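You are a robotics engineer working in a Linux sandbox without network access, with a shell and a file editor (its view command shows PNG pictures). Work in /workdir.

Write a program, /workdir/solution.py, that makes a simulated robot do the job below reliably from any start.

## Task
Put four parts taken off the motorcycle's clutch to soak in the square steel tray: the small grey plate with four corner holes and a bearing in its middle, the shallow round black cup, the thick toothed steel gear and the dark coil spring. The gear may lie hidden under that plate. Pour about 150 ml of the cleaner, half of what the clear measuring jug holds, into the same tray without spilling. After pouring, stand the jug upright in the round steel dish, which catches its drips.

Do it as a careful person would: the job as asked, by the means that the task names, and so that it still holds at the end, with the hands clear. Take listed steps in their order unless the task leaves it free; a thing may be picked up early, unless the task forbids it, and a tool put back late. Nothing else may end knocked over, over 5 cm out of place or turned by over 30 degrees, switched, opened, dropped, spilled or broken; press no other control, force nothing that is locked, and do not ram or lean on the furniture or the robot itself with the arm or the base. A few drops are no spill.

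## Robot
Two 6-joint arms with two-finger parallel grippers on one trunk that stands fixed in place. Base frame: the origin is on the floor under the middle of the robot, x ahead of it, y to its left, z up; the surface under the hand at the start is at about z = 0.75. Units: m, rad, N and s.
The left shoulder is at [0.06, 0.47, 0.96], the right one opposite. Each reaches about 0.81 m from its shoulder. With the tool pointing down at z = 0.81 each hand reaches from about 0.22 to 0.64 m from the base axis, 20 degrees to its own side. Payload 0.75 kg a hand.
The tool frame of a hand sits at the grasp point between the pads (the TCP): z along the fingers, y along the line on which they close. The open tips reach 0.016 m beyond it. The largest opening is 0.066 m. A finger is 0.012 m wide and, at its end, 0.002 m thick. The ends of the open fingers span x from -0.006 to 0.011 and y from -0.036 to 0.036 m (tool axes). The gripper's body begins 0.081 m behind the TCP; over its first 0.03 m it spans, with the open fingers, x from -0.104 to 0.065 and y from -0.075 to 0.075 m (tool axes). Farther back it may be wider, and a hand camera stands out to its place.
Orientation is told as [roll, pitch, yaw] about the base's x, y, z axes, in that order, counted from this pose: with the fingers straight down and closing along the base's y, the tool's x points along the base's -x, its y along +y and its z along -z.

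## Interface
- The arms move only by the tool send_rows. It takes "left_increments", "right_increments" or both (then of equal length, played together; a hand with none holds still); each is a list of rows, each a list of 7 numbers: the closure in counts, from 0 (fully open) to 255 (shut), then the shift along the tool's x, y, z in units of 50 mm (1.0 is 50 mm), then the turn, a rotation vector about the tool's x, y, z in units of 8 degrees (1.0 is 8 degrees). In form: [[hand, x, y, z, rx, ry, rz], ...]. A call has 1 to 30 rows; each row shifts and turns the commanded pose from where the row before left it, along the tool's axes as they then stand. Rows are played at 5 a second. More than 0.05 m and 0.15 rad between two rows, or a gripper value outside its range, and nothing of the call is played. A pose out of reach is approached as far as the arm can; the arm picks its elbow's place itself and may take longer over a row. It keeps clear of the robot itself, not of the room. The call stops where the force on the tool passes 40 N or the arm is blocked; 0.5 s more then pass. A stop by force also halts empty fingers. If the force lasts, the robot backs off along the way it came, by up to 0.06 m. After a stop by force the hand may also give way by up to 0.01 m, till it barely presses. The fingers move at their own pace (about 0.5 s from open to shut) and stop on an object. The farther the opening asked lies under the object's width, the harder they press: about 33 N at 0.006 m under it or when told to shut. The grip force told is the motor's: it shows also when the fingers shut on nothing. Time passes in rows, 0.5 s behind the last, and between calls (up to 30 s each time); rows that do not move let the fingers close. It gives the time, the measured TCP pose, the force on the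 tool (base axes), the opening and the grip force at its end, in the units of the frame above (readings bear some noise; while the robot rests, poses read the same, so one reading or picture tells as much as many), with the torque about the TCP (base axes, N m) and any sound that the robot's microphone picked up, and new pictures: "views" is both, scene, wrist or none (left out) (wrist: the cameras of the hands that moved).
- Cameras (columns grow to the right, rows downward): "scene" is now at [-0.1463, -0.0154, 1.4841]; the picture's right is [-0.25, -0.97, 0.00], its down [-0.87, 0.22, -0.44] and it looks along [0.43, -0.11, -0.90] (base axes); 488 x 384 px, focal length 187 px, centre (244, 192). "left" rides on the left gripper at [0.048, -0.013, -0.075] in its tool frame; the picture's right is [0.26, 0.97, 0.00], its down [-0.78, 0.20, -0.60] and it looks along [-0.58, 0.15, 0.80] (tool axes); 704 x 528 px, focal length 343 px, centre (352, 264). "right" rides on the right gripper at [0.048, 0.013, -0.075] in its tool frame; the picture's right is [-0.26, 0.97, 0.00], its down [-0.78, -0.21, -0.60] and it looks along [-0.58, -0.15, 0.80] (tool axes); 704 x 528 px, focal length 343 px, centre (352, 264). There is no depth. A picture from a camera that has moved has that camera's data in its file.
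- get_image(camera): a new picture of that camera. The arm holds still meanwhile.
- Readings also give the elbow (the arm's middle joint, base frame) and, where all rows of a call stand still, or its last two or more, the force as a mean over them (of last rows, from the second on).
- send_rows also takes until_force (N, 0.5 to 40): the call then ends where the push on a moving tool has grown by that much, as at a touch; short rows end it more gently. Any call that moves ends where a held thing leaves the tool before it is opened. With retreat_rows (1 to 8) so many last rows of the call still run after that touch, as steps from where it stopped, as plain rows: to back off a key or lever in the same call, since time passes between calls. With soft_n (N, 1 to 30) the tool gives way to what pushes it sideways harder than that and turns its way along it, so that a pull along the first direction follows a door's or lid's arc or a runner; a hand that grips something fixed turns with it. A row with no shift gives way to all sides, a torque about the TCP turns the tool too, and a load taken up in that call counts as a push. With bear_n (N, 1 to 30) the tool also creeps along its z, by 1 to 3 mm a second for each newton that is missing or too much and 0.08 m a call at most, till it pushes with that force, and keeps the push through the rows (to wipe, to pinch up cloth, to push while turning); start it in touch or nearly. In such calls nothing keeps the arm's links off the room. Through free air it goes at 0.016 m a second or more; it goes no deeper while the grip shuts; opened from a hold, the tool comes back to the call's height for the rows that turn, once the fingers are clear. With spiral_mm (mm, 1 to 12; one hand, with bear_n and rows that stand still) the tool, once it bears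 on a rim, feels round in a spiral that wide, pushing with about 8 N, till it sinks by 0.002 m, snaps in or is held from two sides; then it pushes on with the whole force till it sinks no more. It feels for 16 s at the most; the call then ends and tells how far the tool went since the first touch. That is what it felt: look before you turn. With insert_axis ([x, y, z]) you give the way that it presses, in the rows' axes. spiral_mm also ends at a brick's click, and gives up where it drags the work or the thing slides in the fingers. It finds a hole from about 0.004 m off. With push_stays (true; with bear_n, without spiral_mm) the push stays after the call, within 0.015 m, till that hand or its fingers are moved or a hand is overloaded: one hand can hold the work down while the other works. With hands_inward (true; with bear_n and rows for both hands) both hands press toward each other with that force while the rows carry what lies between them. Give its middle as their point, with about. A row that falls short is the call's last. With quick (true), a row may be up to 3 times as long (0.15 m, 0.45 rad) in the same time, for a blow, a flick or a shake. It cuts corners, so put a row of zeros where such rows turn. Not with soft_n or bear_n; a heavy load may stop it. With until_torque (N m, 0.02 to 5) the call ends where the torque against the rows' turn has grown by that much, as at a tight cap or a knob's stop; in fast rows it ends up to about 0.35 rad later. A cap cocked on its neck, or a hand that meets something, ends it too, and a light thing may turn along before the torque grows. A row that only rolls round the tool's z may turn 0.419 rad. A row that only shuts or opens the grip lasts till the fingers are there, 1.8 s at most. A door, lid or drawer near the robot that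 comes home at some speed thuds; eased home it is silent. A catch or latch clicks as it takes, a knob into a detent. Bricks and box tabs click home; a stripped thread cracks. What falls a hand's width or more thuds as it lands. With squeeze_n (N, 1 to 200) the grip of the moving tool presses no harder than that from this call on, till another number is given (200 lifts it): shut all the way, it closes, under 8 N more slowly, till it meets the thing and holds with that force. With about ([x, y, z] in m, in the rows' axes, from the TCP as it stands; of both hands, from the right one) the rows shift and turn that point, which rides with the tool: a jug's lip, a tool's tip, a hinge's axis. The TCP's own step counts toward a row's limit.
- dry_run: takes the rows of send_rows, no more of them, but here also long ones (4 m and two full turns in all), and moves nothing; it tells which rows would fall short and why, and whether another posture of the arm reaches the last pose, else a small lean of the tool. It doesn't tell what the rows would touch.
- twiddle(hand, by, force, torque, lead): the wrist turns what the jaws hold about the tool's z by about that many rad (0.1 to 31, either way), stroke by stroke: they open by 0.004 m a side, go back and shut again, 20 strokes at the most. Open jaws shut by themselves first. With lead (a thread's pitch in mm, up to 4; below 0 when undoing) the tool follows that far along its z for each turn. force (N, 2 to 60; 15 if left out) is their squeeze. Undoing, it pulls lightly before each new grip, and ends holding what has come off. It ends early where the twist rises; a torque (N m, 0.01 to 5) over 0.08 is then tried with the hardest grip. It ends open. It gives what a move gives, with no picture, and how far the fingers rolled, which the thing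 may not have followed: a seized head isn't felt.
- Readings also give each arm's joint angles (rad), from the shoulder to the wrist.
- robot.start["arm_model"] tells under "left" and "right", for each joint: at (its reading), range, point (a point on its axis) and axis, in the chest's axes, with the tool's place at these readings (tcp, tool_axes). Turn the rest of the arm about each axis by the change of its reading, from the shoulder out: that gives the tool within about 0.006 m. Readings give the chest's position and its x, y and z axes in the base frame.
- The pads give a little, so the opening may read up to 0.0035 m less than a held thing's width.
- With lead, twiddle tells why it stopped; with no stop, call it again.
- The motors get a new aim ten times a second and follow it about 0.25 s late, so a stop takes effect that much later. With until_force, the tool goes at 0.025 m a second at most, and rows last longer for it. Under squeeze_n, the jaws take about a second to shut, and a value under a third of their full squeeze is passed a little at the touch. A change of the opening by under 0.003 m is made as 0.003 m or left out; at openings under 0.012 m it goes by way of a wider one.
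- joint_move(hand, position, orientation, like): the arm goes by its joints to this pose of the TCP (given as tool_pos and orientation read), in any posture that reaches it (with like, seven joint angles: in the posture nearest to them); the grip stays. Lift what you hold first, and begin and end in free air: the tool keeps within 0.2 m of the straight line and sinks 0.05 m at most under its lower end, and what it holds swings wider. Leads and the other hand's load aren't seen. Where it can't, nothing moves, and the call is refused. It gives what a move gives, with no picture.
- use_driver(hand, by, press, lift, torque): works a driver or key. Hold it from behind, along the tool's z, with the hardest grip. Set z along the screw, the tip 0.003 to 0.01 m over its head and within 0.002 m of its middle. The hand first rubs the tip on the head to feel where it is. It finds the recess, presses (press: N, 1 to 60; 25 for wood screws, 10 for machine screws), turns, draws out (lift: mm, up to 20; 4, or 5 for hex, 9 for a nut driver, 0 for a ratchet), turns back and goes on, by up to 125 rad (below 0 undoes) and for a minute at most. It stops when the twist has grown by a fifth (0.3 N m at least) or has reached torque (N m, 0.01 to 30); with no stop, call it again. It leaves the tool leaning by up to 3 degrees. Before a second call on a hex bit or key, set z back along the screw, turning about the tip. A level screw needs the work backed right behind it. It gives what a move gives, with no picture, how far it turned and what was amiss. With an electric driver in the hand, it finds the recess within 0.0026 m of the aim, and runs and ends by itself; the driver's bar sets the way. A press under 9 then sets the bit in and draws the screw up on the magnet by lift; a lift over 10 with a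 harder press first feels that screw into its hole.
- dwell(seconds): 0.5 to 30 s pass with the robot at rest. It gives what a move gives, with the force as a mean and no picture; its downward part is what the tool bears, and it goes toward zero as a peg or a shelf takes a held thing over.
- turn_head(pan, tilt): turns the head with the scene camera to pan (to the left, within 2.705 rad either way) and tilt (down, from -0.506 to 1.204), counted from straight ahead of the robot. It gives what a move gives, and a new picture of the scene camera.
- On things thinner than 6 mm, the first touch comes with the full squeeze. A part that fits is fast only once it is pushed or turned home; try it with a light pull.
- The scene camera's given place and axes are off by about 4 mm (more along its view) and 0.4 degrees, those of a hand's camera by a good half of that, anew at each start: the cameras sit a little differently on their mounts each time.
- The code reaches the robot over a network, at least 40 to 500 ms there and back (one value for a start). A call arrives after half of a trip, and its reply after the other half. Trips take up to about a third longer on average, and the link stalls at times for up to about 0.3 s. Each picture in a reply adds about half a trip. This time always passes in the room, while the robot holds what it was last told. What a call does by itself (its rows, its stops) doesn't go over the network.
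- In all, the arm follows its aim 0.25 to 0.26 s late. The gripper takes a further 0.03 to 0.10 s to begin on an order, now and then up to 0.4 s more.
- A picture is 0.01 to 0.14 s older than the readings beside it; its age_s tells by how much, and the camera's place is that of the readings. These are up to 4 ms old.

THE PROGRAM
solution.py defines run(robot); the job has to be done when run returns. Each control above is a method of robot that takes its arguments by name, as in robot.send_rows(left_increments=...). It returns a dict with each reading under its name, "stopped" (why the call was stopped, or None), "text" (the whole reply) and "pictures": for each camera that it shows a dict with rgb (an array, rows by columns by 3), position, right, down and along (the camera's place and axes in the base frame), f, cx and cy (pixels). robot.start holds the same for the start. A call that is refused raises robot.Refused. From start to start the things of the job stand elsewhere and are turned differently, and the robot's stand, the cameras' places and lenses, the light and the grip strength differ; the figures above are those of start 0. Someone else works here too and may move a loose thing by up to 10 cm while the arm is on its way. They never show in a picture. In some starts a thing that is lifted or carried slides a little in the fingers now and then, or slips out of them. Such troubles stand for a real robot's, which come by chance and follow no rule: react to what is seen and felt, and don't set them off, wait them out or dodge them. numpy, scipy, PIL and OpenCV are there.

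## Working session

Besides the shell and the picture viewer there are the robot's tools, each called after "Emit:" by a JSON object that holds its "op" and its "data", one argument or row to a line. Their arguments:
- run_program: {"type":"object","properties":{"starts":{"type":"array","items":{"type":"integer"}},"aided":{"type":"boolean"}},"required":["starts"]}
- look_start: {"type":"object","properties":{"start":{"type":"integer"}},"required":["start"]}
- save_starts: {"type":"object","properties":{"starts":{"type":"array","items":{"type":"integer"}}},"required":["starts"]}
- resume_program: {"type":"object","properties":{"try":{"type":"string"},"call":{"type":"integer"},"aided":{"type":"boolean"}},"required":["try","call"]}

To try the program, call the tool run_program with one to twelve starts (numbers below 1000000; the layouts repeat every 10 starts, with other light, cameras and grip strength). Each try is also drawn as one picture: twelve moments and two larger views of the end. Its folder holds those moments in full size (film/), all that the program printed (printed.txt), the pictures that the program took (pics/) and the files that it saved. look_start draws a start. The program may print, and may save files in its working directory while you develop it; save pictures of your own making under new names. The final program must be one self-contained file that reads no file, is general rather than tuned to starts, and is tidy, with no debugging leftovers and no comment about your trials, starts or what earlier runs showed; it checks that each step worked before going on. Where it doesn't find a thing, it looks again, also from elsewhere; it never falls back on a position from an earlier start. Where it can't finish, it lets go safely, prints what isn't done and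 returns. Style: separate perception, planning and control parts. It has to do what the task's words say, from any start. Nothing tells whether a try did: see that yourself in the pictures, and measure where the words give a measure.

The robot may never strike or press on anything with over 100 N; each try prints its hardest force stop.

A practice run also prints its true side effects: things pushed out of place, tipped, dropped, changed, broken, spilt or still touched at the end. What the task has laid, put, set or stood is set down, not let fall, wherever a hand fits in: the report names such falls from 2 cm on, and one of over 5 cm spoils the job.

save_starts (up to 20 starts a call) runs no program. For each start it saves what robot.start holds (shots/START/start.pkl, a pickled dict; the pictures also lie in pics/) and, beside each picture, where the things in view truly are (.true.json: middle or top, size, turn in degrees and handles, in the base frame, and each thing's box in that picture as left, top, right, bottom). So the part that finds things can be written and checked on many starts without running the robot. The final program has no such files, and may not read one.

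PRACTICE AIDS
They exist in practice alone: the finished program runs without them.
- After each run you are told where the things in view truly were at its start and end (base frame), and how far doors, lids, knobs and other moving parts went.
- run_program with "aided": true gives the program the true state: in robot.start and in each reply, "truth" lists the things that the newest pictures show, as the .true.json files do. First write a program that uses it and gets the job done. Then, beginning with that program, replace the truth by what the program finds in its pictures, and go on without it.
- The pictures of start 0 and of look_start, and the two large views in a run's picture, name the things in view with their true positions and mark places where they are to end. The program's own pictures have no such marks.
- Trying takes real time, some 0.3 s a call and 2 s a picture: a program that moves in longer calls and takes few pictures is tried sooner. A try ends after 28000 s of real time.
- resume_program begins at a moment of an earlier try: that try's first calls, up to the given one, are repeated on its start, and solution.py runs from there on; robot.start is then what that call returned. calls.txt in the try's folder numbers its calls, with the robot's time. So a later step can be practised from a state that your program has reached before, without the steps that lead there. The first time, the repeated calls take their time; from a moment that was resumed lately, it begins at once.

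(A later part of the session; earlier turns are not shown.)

```bash
cd /workdir; wc -l dev/src/*; cat dev/src/70_job.py
```

```text
  125 dev/src/00_head.py
  123 dev/src/10_kin.py
  176 dev/src/20_view.py
  286 dev/src/30_find.py
  196 dev/src/40_world.py
  331 dev/src/50_plan.py
  174 dev/src/60_arm.py
  464 dev/src/70_job.py
 1875 total

# ======================================================================================
# Control: the job
# ======================================================================================

PARTS = ('plate', 'cup', 'gear', 'spring')
TO_POUR = 150.0     # ml

# Postures, the same for both arms, whose pictures cover the work area from many sides.
SURVEY = np.array([
    [0.57, 0.0, 1.92, 0.06, 1.5, 0.09], [0.12, 0.43, 1.31, 0.76, 1.77, 0.75], [0.82, 0.26, 1.58, 0.72, 0.57, 2.21],
    [1.24, 0.8, 0.65, -0.27, 1.89, -0.45], [1.11, 0.57, 1.21, -0.73, 1.7, -1.86], [1.46, 0.35, 1.35, -0.88, 1.22, -2.79],
    [1.26, 0.05, 1.79, -0.83, 0.71, -1.84]])


@dataclass(frozen=True)
class Sight:
    """How to look at a thing: what has to be in the picture, and from how far and how steeply."""
    subject: np.ndarray
    distances: tuple
    elevations: tuple


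SIGHTS = {
    **{name: Sight(rings((0.055, 0.01)), (0.15, 0.36), (0.75, 1.6)) for name in PARTS},
    'tray': Sight(rings((0.11, 0.04)), (0.2, 0.5), (0.6, 1.6)),
    'dish': Sight(rings((0.09, 0.03)), (0.2, 0.5), (0.5, 1.6)),
    'jug': Sight(rings((0.06, 0), (0.075, 0.145)), (0.2, 0.45), (0.25, 0.75)),
}
JUG_FROM_ABOVE = Sight(rings((0.085, 0.145)), (0.15, 0.35), (0.85, 1.6))


class Lookout:
    """Keeps the picture of the world up to date, with the cameras of the free hands."""

    def __init__(self, world, arms):
        self.world, self.arms = world, arms

    def free_arms(self):
        return [arm for arm in self.arms if arm.load is None]

    def overview(self):
        views = []
        for arm in self.free_arms():
            arm.set_grip(FULL_OPENING)
            for posture in SURVEY:
                arm.travel(posture)
                views.append(arm.look())
            arm.park()
        return views

    def survey(self):
        """Calibrate the arms and find all things."""
        views = []
        for _ in range(2):
            views += self.overview()
            if np.median(calibrate([arm.camera for arm in self.arms], views, 0.09)) > 50:
                break
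        for name in ('tray', 'dish', 'jug', 'plate', 'cup', 'spring'):
            self.search(name, views, WORK_AREA)
        plate = self.world.things.get('plate')
        if plate is not None and plate.point[2] > FLOOR + 0.011:
            self.world.things['gear'] = standing(plate.point - 0.015 * UP)
        else:
            self.search('gear', views, WORK_AREA)

    def search(self, name, views, area):
        """Note where a thing shows best, leaving out what is known to be something else."""
        feet = (FLOOR + 0.002, FLOOR + 0.017) if name in ('plate', 'cup', 'gear') else (FLOOR,)
        for pose, _ in sightings(name, views, area, feet):
            if name not in PARTS or self.world.distance(pose.point + 0.007 * UP, -1.0, (name,)) > 0.002:
                self.world.put(name, pose)
                return True
        return False

    def close_views(self, name, sight, count, seed=0):
        """Pictures of a thing from several sides, by the nearest free hand."""
        pose = self.world.things[name]
        arm = min(self.free_arms(), key=lambda free: norm(pose.point - free.limb.base.point))
        for other in self.free_arms():
            if other is not arm:
                other.park()
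        arm.set_grip(FULL_OPENING)
        views = []
        for posture in viewpoints(self.world, arm.camera, pose.carry(sight.subject), count, sight.distances, sight.elevations, seed):
            arm.travel(posture)
            views.append(arm.look())
        return views

    def locate(self, name):
        """Find a thing from close by: about where it was last seen, or else anywhere. Gives the pictures of it."""
        for seed in range(4):
            last = self.world.things.get(name)
            views = [] if last is None else self.close_views(name, SIGHTS[name], 3, seed)
            if views and name == 'jug':
                views += self.close_views(name, JUG_FROM_ABOVE, 2, seed)
            if views and self.search(name, views, around(last.point, 0.13)):
                if norm(self.world.things[name].point - last.point) < 0.025:
                    return views
            elif not self.search(name, self.overview(), WORK_AREA) and seed:
                break
        raise Stuck(f'the {name} is not to be seen')

    def note_neighbours(self, name, views):
        """Bring up to date the parts that lie open to view beside a part."""
        things = self.world.things
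        for other in PARTS:
            if other != name and other in things and norm(things[other].point - things[name].point) < 0.08:
                if self.world.distance(things[other].point + 0.022 * UP, -1.0, (other,)) > 0.002:
                    self.search(other, views, around(things[other].point, 0.025))

    def unmoved(self, name, views):
        """The pose at which the pictures show a thing, if it is still where it was. The tray and the dish may be half hidden."""
        last = self.world.things[name]
        pose, fit = refit(name, views, last) if views else (last, 0.0)
        least = APPEARANCE[name].least_fit * (0.75 if name in ('tray', 'dish') else 1)
        return pose if fit > least and norm(pose.point - last.point) < 0.01 else None

    def watch(self, name, worker):
        """Whether a thing is still where it was, as the other hand sees it."""
        watcher, = (arm for arm in self.arms if arm is not worker)
        sight, pose = SIGHTS[name], self.world.things[name]
        views = []
        for posture in viewpoints(self.world, watcher.camera, pose.carry(sight.subject), 2, sight.distances, sight.elevations):
            watcher.travel(posture)
            views.append(watcher.look())
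            if self.unmoved(name, views):
                break
        watcher.park()
        return self.unmoved(name, views) is not None

    def gauge(self, holder, seed=0):
        """See how the jug sits in the hand. Gives the millilitres in it, if they can be read."""
        for more in range(3):
            views = self.close_views('jug', SIGHTS['jug'], 3, 3 * seed + more)
            pose, fit = refit_jug(views, self.world.things['jug']) if views else (None, 0.0)
            if fit > (0.26, 0.22, 0.16)[more]:
                holder.load = replace(holder.load, seat=holder.tool.inverse() @ pose)
                self.world.things['jug'] = pose
                return jug_contents(views, pose) if pose.tilt() < 0.2 else None
        raise Stuck('the jug is not to be seen in the hand')

    def measure(self, holder):
        """The millilitres in the held jug, read from new sides till two readings agree."""
        readings = []
        for seed in range(5):
            readings += filter(None, [self.gauge(holder, seed)])
            pairs = [pair for pair in itertools.combinations(readings, 2) if np.ptp(pair) < 7]
            if pairs:
                return np.mean(pairs)
        if not readings:
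            raise Stuck('the level in the jug cannot be read')
        return np.median(readings)


class Job:
    """The steps of the job. Each can be begun again after a mishap, and goes on from what it then finds."""

    def __init__(self, robot):
        self.robot, self.world = robot, World()
        self.arms = [Arm(robot, side, self.world) for side in SHOULDER]
        self.lookout = Lookout(self.world, self.arms)
        self.origin = None          # from where the thing in the hand was taken
        self.failed_headings = {name: [] for name in PARTS}
        self.full_readings = []     # ml in the jug before anything is poured
        self.pouring_seat = None    # how the jug sits in the hand while it pours
        self.tilt_error = 0.0       # by how much the jug has to tip farther than reckoned

    @property
    def holder(self):
        return next((arm for arm in self.arms if arm.load), None)

    def prepare(self):
        for arm in self.arms:
            arm.jump(PARKED[1])
        self.lookout.survey()

    # ---- taking and setting down

    def take(self, arm, plan):
        """Come up to a thing, see that it is still there, and close the fingers on it."""
        load, name = plan.load, plan.load.name
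        before = load.outlook(plan.tool)
        arm.set_grip(FULL_OPENING if name in PARTS else load.opening)
        arm.travel(arm.limb.solve(before.shifted(0.04 * load.by_handle * UP + 0.01 * UP), plan.bend))
        arm.settle(arm.glide(before))
        if name in PARTS:
            seen = self.lookout.unmoved(name, [arm.look()])
        else:
            seen = self.lookout.watch(name, arm) and self.world.things[name]
        if not seen:
            raise Stuck(f'the {name} has been moved')
        shift = seen.point - self.world.things[name].point
        tool = plan.tool.shifted(shift)
        self.world.things[name] = self.origin = self.world.things[name].shifted(shift)
        arm.set_grip(load.opening)
        arm.settle(arm.glide(tool.towards(load.stand_off(tool), [0.4])[0]))
        arm.glide(tool, pace=SLOW, touching=True)
        if norm(arm.tool.point - tool.point) < 0.007:
            arm.set_grip(0)
            if -0.007 < arm.width - load.width < 0.005 and (arm.width > 0.002 or load.width < 0.004):
                arm.load = load
                return
        self.let_go(arm, load)
        if name in PARTS:
            self.failed_headings[name].append(bearing(tool.axes[:, 2]))
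        raise Stuck(f'the fingers missed the {name}')

    def lift(self, arm, height):
        """Raise the load straight up, to a height of its foot."""
        goal = arm.tool.shifted((height - self.world.things[arm.load.name].point[2]) * UP)
        arm.settle(arm.glide(goal, pace=SLOW * 2), 0.004)

    def set_down(self, arm, tool):
        """Lower the load till the hand is at a pose, open the fingers and leave."""
        arm.settle(arm.glide(tool.shifted(0.02 * UP)), 0.002)
        arm.glide(tool, pace=SLOW, touching=True)
        self.let_go(arm, arm.load)

    def let_go(self, arm, load):
        arm.load = None
        arm.set_grip(load.opening)
        clear = load.stand_off(arm.tool)
        arm.glide(clear, clear.shifted((0.05 if load.by_handle else 0.015) * UP), pace=SLOW * 2, touching=True)

    # ---- the parts

    def soak(self, name):
        if self.holder is None:
            if 'tray' not in self.world.things:
                self.lookout.locate('tray')
            views = self.lookout.locate(name)
            if self.world.in_tray(name):
                return
            self.lookout.note_neighbours(name, views)
            self.take(*self.choose_pick(name, views))
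        self.place_part(self.holder)
        self.lookout.locate(name)
        if not self.world.in_tray(name):
            raise Stuck(f'the {name} is not in the tray')

    def choose_pick(self, name, views):
        """The hand for a part, and its plan: the nearer hand, unless it cannot take the part or put it in the tray."""
        part = self.world.things[name]
        clutter = clutter_map(views, part)
        for arm in sorted(self.arms, key=lambda arm: norm(self.world.things['tray'].point + part.point - 2 * arm.limb.base.point)):
            self.park_free_arms(but=arm)
            plan = plan_pick(self.world, arm.limb, name, clutter, self.failed_headings[name])
            if plan.load and plan_place(self.world, arm.limb, plan.load).merit > 0:
                return arm, plan
        raise Stuck(f'no hand can bring the {name} to the tray')

    def place_part(self, arm):
        self.lift(arm, CARRY_HEIGHT['part'])
        for _ in range(3):
            plan = plan_place(self.world, arm.limb, arm.load)
            if plan.merit <= 0:
                raise Stuck(f'no room for the {arm.load.name} in the tray')
            self.carry_over(arm, plan.tool @ arm.load.seat, CARRY_HEIGHT['part'])
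            if self.lookout.watch('tray', arm):
                return self.set_down(arm, plan.tool)
            self.lookout.locate('tray')
            self.park_free_arms()
        raise Stuck('the tray does not stay in its place')

    def carry_over(self, arm, pose, height):
        """Bring the load to hover over a pose, with its lowest point at a height."""
        lowest = pose.carry(HULLS[arm.load.name])[:, 2].min()
        self.carry(arm, plan_carry(self.world, arm.limb, arm.joints, arm.load, pose.shifted((height - lowest) * UP)))

    def carry(self, arm, plan):
        if plan.merit <= 0:
            raise Stuck(f'no free way for the {arm.load.name}')
        arm.follow(plan.path, STEADY)

    def park_free_arms(self, but=None):
        for arm in self.lookout.free_arms():
            if arm is not but:
                arm.park()

    # ---- the jug

    def take_jug(self, steps):
        """Lift the jug by its handle, after turning it if the handle is in no good place for the steps to come."""
        for name in ('tray', 'dish'):
            self.lookout.locate(name)
        for _ in range(3):
            views = self.lookout.locate('jug')
            self.note_full(jug_contents(views, self.world.things['jug']))
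            self.park_free_arms()
            arm, plan = self.choose_jug_grip(steps)
            if plan.merit > 0.1:
                self.take(arm, plan)
                self.lift(arm, CARRY_HEIGHT['jug'])
                self.note_full(self.lookout.gauge(arm))
                return
            self.turn_jug(steps[0])
        raise Stuck('no grip on the handle serves')

    def choose_jug_grip(self, steps):
        """The hand for the jug, and its plan: one that can do all the steps, or else the first of them."""
        for count in range(len(steps), 0, -1):
            arm, plan = self.best_hand(lambda limb: plan_jug_grip(self.world, limb, steps[:count]))
            if plan.merit > 0.1:
                break
        return arm, plan

    def best_hand(self, planner):
        return max(((arm, planner(arm.limb)) for arm in self.arms), key=lambda pair: pair[1].merit)

    def turn_jug(self, step):
        """Turn the jug by its rim, where it stands, till a hand can take its handle for a step."""
        jug = self.world.things['jug']
        merits = np.max([handle_merits(self.world, arm.limb, jug.point, step) for arm in self.arms], 0)
        merits *= 1 - 0.15 * np.abs(wrap(JUG_HEADINGS - jug.heading()))
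        for best in np.argsort(-merits)[:min(6, np.count_nonzero(merits))]:
            arm, plan = self.best_hand(lambda limb: plan_rim_grip(self.world, limb, JUG_HEADINGS[best]))
            if plan.merit > 0:
                self.take(arm, plan)
                arm.follow(plan_rim_turn(self.world, arm.limb, arm.joints, arm.load, JUG_HEADINGS[best]).path, 2 * SLOW, touching=True)
                arm.glide(arm.load.tool_for(standing(jug.point, JUG_HEADINGS[best])), pace=SLOW, touching=True)
                return self.let_go(arm, arm.load)
        raise Stuck('the jug cannot be turned')

    def hand_over(self, arm, step):
        """Stand the jug where it was taken from, turned so that the other hand can take it for a step."""
        other, = self.lookout.free_arms()
        worths = 0.02 + handle_merits(self.world, other.limb, self.origin.point, step)
        self.carry(arm, plan_set_jug(self.world, arm.limb, arm.joints, arm.load, self.origin.point, worths))
        self.lookout.gauge(arm)
        self.lower_jug(arm, self.origin.point)

    def bring_jug(self, place, steps):
        """Carry the jug to the tray or the dish for the first of some steps. Gives the pose that it is to hover at."""
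        for _ in range(4):
            if self.holder is None:
                self.take_jug(steps)
            arm = self.holder
            self.park_free_arms()
            plan = steps[0](self.world, arm.limb, arm.joints, arm.load)
            if plan.merit <= 0:
                self.hand_over(arm, steps[0])
                continue
            self.carry(arm, plan)
            if self.lookout.watch(place, arm):
                return plan.tool @ plan.load.seat
            arm.follow(plan.path[::-1], STEADY)
            self.lookout.locate(place)
            self.lookout.gauge(arm)
        raise Stuck(f'the jug cannot be brought to the {place}')

    def pour(self):
        """Pour in portions, reading the jug between them, till the amount is reached."""
        upright = self.bring_jug('tray', (plan_pour, plan_stand))
        arm, reached = self.holder, None
        for _ in range(8):
            contents = self.lookout.measure(arm)
            self.note_full(contents)
            missing = TO_POUR - (np.median(self.full_readings) - contents)
            if missing < 8:
                return
            if reached is not None:
                self.tilt_error = np.clip(reached - tilt_retaining(contents), -0.1, self.tilt_error + 0.15)
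            portion = missing - 40 if missing > 80 else missing - 2
            reached = self.pour_portion(arm, upright, tilt_retaining(contents) - 0.14, tilt_retaining(contents - portion) + self.tilt_error)
        raise Stuck('the amount was not reached')

    def note_full(self, contents):
        if contents is not None and self.pouring_seat is None:
            self.full_readings.append(contents)

    def pour_portion(self, arm, upright, dry_tilt, tilt):
        """Tip the jug to just short of flowing, check it and the tray, tip on slowly and right it. Gives the tilt reached."""
        self.park_free_arms()
        try:
            self.tip(arm, upright, dry_tilt, STEADY)
            self.lookout.gauge(arm)
            if not self.lookout.watch('tray', arm):
                raise Stuck('the tray has been moved')
            if self.pouring_seat is None or slid(self.pouring_seat, arm.load.seat):
                self.pouring_seat = arm.load.seat
            arm.load = replace(arm.load, seat=self.pouring_seat)
            self.tip(arm, upright, min(tilt, STEEPEST_POUR), SLOW)
            arm.wait(5)
            return self.world.things['jug'].tilt()
        finally:
            if arm.load:
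                self.park_free_arms()
                self.tip(arm, upright, 0.0, STEADY)

    def tip(self, arm, upright, tilt, pace):
        poses = tipped(upright, np.linspace((arm.tool @ arm.load.seat).tilt(), tilt, 8))
        arm.glide(*(arm.load.tool_for(poses[i]) for i in range(1, 8)), pace=pace)

    def lower_jug(self, arm, foot):
        """Stand the hovering jug on a spot."""
        self.park_free_arms()
        heading = self.world.things['jug'].heading()
        arm.glide(arm.load.tool_for(standing(at_height(foot, CARRY_HEIGHT['jug'] - 0.01), heading)))
        self.set_down(arm, arm.load.tool_for(standing(foot - 0.002 * UP, heading)))

    def stand_jug(self):
        if self.holder is None and self.stands_in_dish():
            return
        self.bring_jug('dish', (plan_stand,))
        self.lookout.gauge(self.holder)
        self.lower_jug(self.holder, at_height(self.world.things['dish'].point, DISH_FLOOR))
        if not self.stands_in_dish():
            raise Stuck('the jug does not stand in the dish')

    def stands_in_dish(self):
        views = self.lookout.locate('jug')
        jug, _ = refit_jug(views, self.world.things['jug'])
        if not self.lookout.unmoved('dish', views):
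            self.lookout.locate('dish')
        return norm((jug.point - self.world.things['dish'].point)[:2]) < 0.02 and jug.tilt() < 0.08

    # ---- mishaps

    def persist(self, step, *arguments, tries=5):
        """Do a step, beginning it again after each mishap. Tells whether it was done."""
        for _ in range(tries):
            try:
                step(*arguments)
                return True
            except (Stuck, Stopped, self.robot.Refused) as trouble:
                print(f'{step.__name__} {" ".join(arguments)}: {trouble}')
                self.safely(self.draw_back)
        self.safely(self.put_back)
        return False

    def safely(self, step):
        try:
            step()
        except (Stuck, Stopped, self.robot.Refused) as trouble:
            print(f'{step.__name__}: {trouble}')

    def draw_back(self):
        """Get the free hands up and out of the way."""
        for arm in self.lookout.free_arms():
            if self.world.headroom(arm.limb, arm.joints) < 0:
                arm.glide(arm.tool.shifted(0.04 * UP), touching=True)
            arm.park()

    def put_back(self):
        """Set down what is still held, where it was taken from."""
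        arm = self.holder
        if arm:
            self.carry_over(arm, self.origin, CARRY_HEIGHT['jug'])
            self.set_down(arm, arm.load.tool_for(self.origin))


def run(robot):
    job = Job(robot)
    if not job.persist(job.prepare, tries=2):
        print('Not done: everything; the arms could not look over the work area.')
        return
    undone = [f'the {name} is not in the tray' for name in PARTS if not job.persist(job.soak, name)]
    if not job.persist(job.pour):
        undone.append('the cleaner is not poured')
    if not job.persist(job.stand_jug):
        undone.append('the jug is not in the dish')
    job.safely(job.park_free_arms)
    print('Not done: ' + '; '.join(undone) if undone else 'Done.')
```

```bash
cd /workdir; cat dev/src/60_arm.py; cat dev/build.sh; cat dev/x2.py; cat dev/devlog.py
```

```text
# ======================================================================================
# Control: one arm
# ======================================================================================

ROW_SHIFT, ROW_TURN, ROWS_A_CALL = 0.05, np.radians(8), 30      # units of a row, and the longest call
FAST, STEADY, SLOW = 1.0, 0.4, 0.12                             # paces, as shares of the longest row


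class Stopped(Exception):
    """A move ended early."""


def grip_counts(opening):
    return int(np.clip(round((FULL_OPENING - opening) / 0.00026), 0, 255))


class Arm:
    """Moves one arm along joint paths, making up for the friction in its joints."""

    STILL = np.array([0.6, 0.6, 1.0, 2.5, 2.0, 3.0]) * 1e-3     # joint errors too small to act on

    def __init__(self, robot, side, world):
        self.robot, self.side, self.world = robot, side, world
        self.limb, self.told = world.limbs[side], Limb(side)    # as calibrated, and as the robot takes it to be
        self.camera = Camera(self.limb, robot.start)
        self.grip, self.load = 0, None
        self.extra_lag = {1: np.zeros(6), -1: np.zeros(6)}      # learned, for each way a joint can move
        self._take(robot.start)
        self._aim_at_reading()

    @property
    def joints(self):
        return self.limb.posture

    @property
    def tool(self):
        return self.limb.tool(self.joints)

    def _take(self, reply):
        self.reply = reply
        self.limb.posture = read_joints(reply, self.side)
        self.width = reply[self.side + '_width']
        if self.load:
            self.world.things[self.load.name] = self.tool @ self.load.seat

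    def _aim_at_reading(self):
        self.aim, self.aim_pose = self.joints, read_tool(self.reply, self.side)
        self.straining = np.zeros(6)    # the way in which each joint's aim pulls against its friction

    def _usual_lag(self, joints, way):
        """By how much each joint rests off its aim after moving this way."""
        reach = norm((self.told.links(joints)[1] - SHOULDER[self.side])[:2])
        if way > 0:
            return np.array([-3, -10 + 30 * reach, -2, -7, -4, -4]) * 1e-3
        return np.array([3, 14 + 62 * reach, 14, 6, 5, 5]) * 1e-3

    def _aims_for(self, path):
        """Joint aims that make the arm run along the path, and the way each joint moves last."""
        aims, reached, ways = [self.aim], self.joints, np.zeros(6)
        for goal in path:
            aim = aims[-1]
            for way in (1, -1):
                moving = way * (goal - reached) > self.STILL
                aim = np.where(moving, goal - self._usual_lag(goal, way) - self.extra_lag[way], aim)
                reached, ways = np.where(moving, goal, reached), np.where(moving, way, ways)
            aims.append(np.clip(aim, JOINT_LOW + 0.005, JOINT_HIGH - 0.005))
        return np.array(aims), ways

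    def _paced(self, aims, pace):
        """The aims spaced out as rows, in runs of one call each that start and end gently."""
        poses = self.told.tool(aims)
        turns = norm(rotation_vector(transposed(poses.axes[:-1]) @ poses.axes[1:]))
        steps = np.max([norm(np.diff(poses.point, axis=0)) / 0.045, turns / 0.135, np.abs(np.diff(aims, axis=0)).max(1) / 0.25], 0)
        way = np.r_[0, np.cumsum(steps + 1e-9)]
        rows = int(np.ceil(way[-1] / pace * 1.3)) + 1
        calls = int(np.ceil(rows / ROWS_A_CALL))
        rows = int(np.ceil(rows / calls))
        speed = np.minimum(1, np.minimum(np.arange(rows) + 0.5, rows - 0.5 - np.arange(rows)) / (0.2 * rows))
        for call in range(calls):
            marks = (call + np.cumsum(speed) / speed.sum()) * way[-1] / calls
            yield np.stack([np.interp(marks, way, joint) for joint in aims.T], 1)

    def _send(self, rows, **options):
        reply = self.robot.send_rows(**{self.side + '_increments': rows}, **options)
        self._take(reply)
        trouble = reply['stopped'] or next((key for key in reply if 'out of reach' in key), None)
        if self.load and ('left the tool' in (trouble or '') or self.width < self.load.width - 0.008):
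            trouble, self.load = f'the {self.load.name} has left the hand', None
        if trouble:
            self._aim_at_reading()
            raise Stopped(trouble)

    def _play(self, aims):
        rows = []
        for aim in aims:
            pose = self.told.tool(aim)
            step = self.aim_pose.inverse() @ pose
            rows.append([self.grip, *(step.point / ROW_SHIFT).tolist(), *(rotation_vector(step.axes) / ROW_TURN).tolist()])
            self.aim, self.aim_pose = aim, pose
        self._send(rows)

    def follow(self, path, pace=FAST, touching=False):
        """Run along a path. Where the hand may touch something, its lag is not learned from."""
        aims, ways = self._aims_for(np.atleast_2d(path))
        for run in self._paced(aims, pace):
            self._play(run)
        self.straining = np.where(ways, ways, self.straining)
        if not touching:
            for way in (1, -1):
                lag = self.joints - self.aim - self._usual_lag(self.joints, way)
                self.extra_lag[way] = np.where(ways == way, np.clip(lag, -0.04, 0.04), self.extra_lag[way])

    def rest(self):
        """Ease the aims to the middle of the joints' friction, so that the arm does not creep while it holds still."""
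        if self.straining.any():
            slack = (self._usual_lag(self.joints, -1) - self._usual_lag(self.joints, 1)) / 2
            aim, self.straining = self.aim - self.straining * slack, np.zeros(6)
            self._play(np.linspace(self.aim, aim, 3)[1:])

    def settle(self, joints, tolerance=0.0012):
        """Work off what is left of the error at a posture."""
        for _ in range(4):
            if norm(self.tool.point - self.limb.tool(joints).point) < tolerance:
                break
            self.follow(joints, STEADY)

    def travel(self, goal):
        """Go to a posture through free air."""
        if bend_of(goal) != bend_of(self.joints):
            self.rebend(bend_of(goal))
        self.follow(free_path(self.world, self.limb, self.joints, goal, self.width))

    def glide(self, *goals, pace=STEADY, touching=False):
        """Take the tool straight through poses. Gives the posture of the last one."""
        path = tool_line(self.limb, self.joints, *goals)
        if path is None:
            raise Stuck(f'the {self.side} arm cannot reach along a straight line')
        self.follow(path, pace, touching)
        return path[-1]

    def park(self):
        if np.abs(self.joints - PARKED[1]).max() > 0.1:
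            self.travel(PARKED[1])

    def rebend(self, bend):
        """Bend the wrist to its other side, high above everything."""
        self.travel(PARKED[-bend])
        self.jump(PARKED[bend])

    def jump(self, joints):
        """Let the robot move the joints itself; the aim is then known exactly."""
        pose = self.told.tool(joints)
        angles = Rotation.from_matrix(pose.axes @ FINGERS_DOWN).as_euler('xyz')
        reply = self.robot.joint_move(hand=self.side, position=pose.point.tolist(), orientation=angles.tolist(),
                                      like=np.insert(joints, 2, 0).tolist())
        self._take(reply)
        self.aim, self.aim_pose = joints, pose
        if reply['stopped']:
            self._aim_at_reading()
            raise Stopped(reply['stopped'])

        if grip_counts(opening) != self.grip:
            self.grip = grip_counts(opening)
            self._send([[self.grip, 0, 0, 0, 0, 0, 0]] * 3)

    def wait(self, seconds):
        self._take(self.robot.dwell(seconds=seconds))

    def look(self):
        picture = self.robot.get_image(camera=self.side)['pictures'][self.side]
        return View(self.camera, picture, bend_of(self.joints), self.width, self.world.other_arm(self.limb))


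#!/bin/bash
# build.sh [tail]  -> dev/sol.py (library) and solution.py
cd /workdir; cat dev/src/*.py > dev/sol.py
if [ -n "$1" ]; then cat dev/sol.py "$@" > solution.py; fi
_run=run
def run(robot):
    robot=Spy(robot);SPY.append(robot);instrument()
    try: _run(robot)
    except Exception: print(traceback.format_exc()[-700:])
    finally: dump(robot)

import pickle,time,traceback
np.set_printoptions(suppress=True,precision=4,linewidth=200)
LOG=[]
def log(*a): LOG.append(' '.join(str(x) for x in a))
class Spy:
    def __init__(s,robot): s.r=robot;s.start=robot.start;s.Refused=robot.Refused;s.n=0;s.truth={};s.seat={};s.t=0;s.last=robot.start;s.note(robot.start)
    def note(s,r):
        s.t=r.get('time_s',s.t)
        if 'left_tool_pos' in r: s.hands=np.round([r['left_tool_pos'],r['right_tool_pos']],2).tolist()
        for t in r.get('truth') or []:
            o=s.truth.get(t['name'])
            held=[a for j in JOB for a in j.arms if a.load and NAMES[a.load.name]==t['name']]
            if held and 'left_tool_pos' in r:
                a=held[0];seat=a.limb.tool(read_joints(r,a.side)).inverse().carry(np.array([t['centre']],float))[0];last=s.seat.get(t['name'])
                if last is None or norm(seat-last)>.003: log('   ~seat',t['name'].split()[-1],s.n,(seat*1e3).round(0),'t',t.get('tilt'),'w%.4f'%r[a.side+'_width']);s.seat[t['name']]=seat
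            elif not held:
                s.seat.pop(t['name'],0)
                if o and t['name'] in NAMES.values() and norm(np.subtract(o['centre'],t['centre']))>.0035: log('   ~FREE',t['name'],'@%d-%d'%(o['n'],s.n),o['centre'],'->',t['centre'],'y',t.get('yaw'),'t',t.get('tilt'),s.hands)
            s.truth[t['name']]=dict(t,n=s.n)
    def __getattr__(s,name):
        def f(**kw):
            r=getattr(s.r,name)(**kw);s.n+=1;s.note(r);s.last=r
            for j in JOB:
                for a in j.arms:
                    if a.load and r.get(a.side+'_grasp_force',99)<15: log('   WEAK',s.n,a.load.name,r[a.side+'_grasp_force'],r[a.side+'_width'])
            if r.get('stopped'): log('   STOP',s.n,r['stopped'])
            if r.get('sound') or 'sound' in r.get('text','').lower(): log('   SOUND',s.n,[l for l in r['text'].split('\n') if 'sound' in l.lower()])
            return r
        return f
NAMES={'plate':'clutch lifter plate','tray':'steel soaking tray','cup':'oil spinner cup','gear':'primary drive gear','spring':'used clutch spring','jug':'measuring jug','dish':'steel bolt dish'}
def true_pose(T,k):
    t=T[NAMES[k]];c=np.array(t['centre']);c[2]=t['foot_top_z'][0];a=np.radians(t['yaw'])
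    if k=='jug': return standing(c-.0155*along(np.array(a)),a+np.pi)
    if k=='plate': return standing(c,a+np.pi/4)
    if k=='spring': return standing(at_height(c,t['centre'][2]-.009),a+np.pi/2)
    return standing(c,a)
SHOTS=[];TAG=[''];SPY=[];JOB=[]
def hd(t): return '%s h%.0f l%.2f'%(t.point.round(3),np.degrees(bearing(t.axes[:,2])),np.arccos(-t.axes[2,2]))
def ps(p): return '%s y%.0f t%.1f'%(p.point.round(4),np.degrees(p.heading()),np.degrees(p.tilt()))
def show(x):
    if isinstance(x,Arm): return x.side
    if isinstance(x,Plan): return 'Plan(%.2f %s)'%(x.merit,hd(x.tool) if x.tool else '')
    if isinstance(x,Pose): return ps(x)
    if isinstance(x,(float,np.floating)): return '%.3f'%x
    if isinstance(x,tuple) and len(x)==2 and isinstance(x[0],Pose): return ps(x[0])+' f%.2f'%x[1]
    if isinstance(x,list) and x and isinstance(x[0],View): return 'V%d+%d'%(getattr(x[0],'i',-1),len(x))
    if isinstance(x,list) and x and isinstance(x[0],tuple): return '; '.join(show(y) for y in x[:3])
    if isinstance(x,np.bool_): return str(x)
    if isinstance(x,(str,bool,int)) or x is None: return str(x)
    return ''
def traced(f,tag=False,after=None):
    def g(*a,**k):
        n=SPY[0].n if SPY else 0;t=time.process_time();head=f.__name__+' '+' '.join(filter(None,map(show,a)))
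        if tag: TAG.append(f.__name__+':'+next((x for x in a if isinstance(x,str)),''));log('>',n,'%.0fs'%SPY[0].t,head)
        try: r=f(*a,**k)
        finally:
            if tag: TAG.pop()
        if not tag or after: log('  ',SPY[0].n if SPY else 0,head if not tag else f.__name__,'=',show(r),after(*a) if after else '','(%.0fs)'%(time.process_time()-t) if time.process_time()-t>3 and not tag else '')
        return r
    g.__name__=f.__name__
    return g
def instrument():
    G=globals()
    for k in ('plan_pick','plan_place','sightings','refit_jug','jug_contents','plan_rim_grip','slid'): G[k]=traced(G[k])
    for k in ('locate','watch','gauge','measure','overview'): setattr(Lookout,k,traced(getattr(Lookout,k),True))
    for k in ('soak','take','turn_jug','hand_over','bring_jug','pour','pour_portion','stand_jug','set_down','carry','lift'): setattr(Job,k,traced(getattr(Job,k),True))
    rj=G['refit_jug']
    def refit_jug(v,p):
        r=rj(v,p);t=SPY[0].truth.get(NAMES['jug'],{});log('      true tilt',t.get('tilt'),t.get('centre'),'model',ps(p));return r
    G['refit_jug']=refit_jug
    un=Lookout.unmoved
    def unmoved(s,name,views):
        if views: p,f=refit(name,views,s.world.things[name]);log('   unmoved',name,show(views),'f%.2f'%f,((p.point-s.world.things[name].point)*1e3).round(1))
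        return un(s,name,views)
    Lookout.unmoved=unmoved
    gl=Arm.glide
    def glide(s,*goals,**k):
        r=gl(s,*goals,**k)
        if k.get('touching') or s.load: log('   glide',s.robot.n,s.side,'err',((s.tool.point-goals[-1].point)*1e3).round(1),np.degrees(rotation_vector(s.tool.axes@goals[-1].axes.T)).round(1),'w%.4f'%s.width)
        return r
    Arm.glide=glide
    wt=Arm.wait
    def wait(s,sec):
        wt(s,sec);t=s.robot.truth.get(NAMES['jug'],{});log('   tipped',ps(s.world.things['jug']),'true',t.get('tilt'),t.get('centre'),t.get('foot_top_z'))
    Arm.wait=wait
    sg=Arm.set_grip
    def set_grip(s,o):
        sg(s,o)
        if o==0: log('   shut',s.robot.n,s.side,'w%.4f'%s.width,'F',s.reply[s.side+'_grasp_force'])
    Arm.set_grip=set_grip
    lk=Arm.look
    def look(s):
        v=lk(s);v.i=len(SHOTS);SHOTS.append(dict(side=s.side,pic=s.robot.last['pictures'][s.side],bend=bend_of(s.joints),width=s.width,hiding=s.world.other_arm(s.limb),truth=dict(s.robot.truth),n=s.robot.n,tag=TAG[-1],postures={h:l.posture for h,l in s.world.limbs.items()},things=dict((k,(p.point,p.axes)) for k,p in s.world.things.items())));return v
    Arm.look=look
    ji=Job.__init__
    def init(s,r): ji(s,r);JOB.append(s)
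    Job.__init__=init
def dump(robot):
    open('log.txt','w').write('\n'.join(LOG)+'\n')
    pickle.dump(dict(start=robot.start,shots=SHOTS,corr={a.side:a.camera.correction for a in JOB[0].arms}),open('data.pkl','wb'))
```

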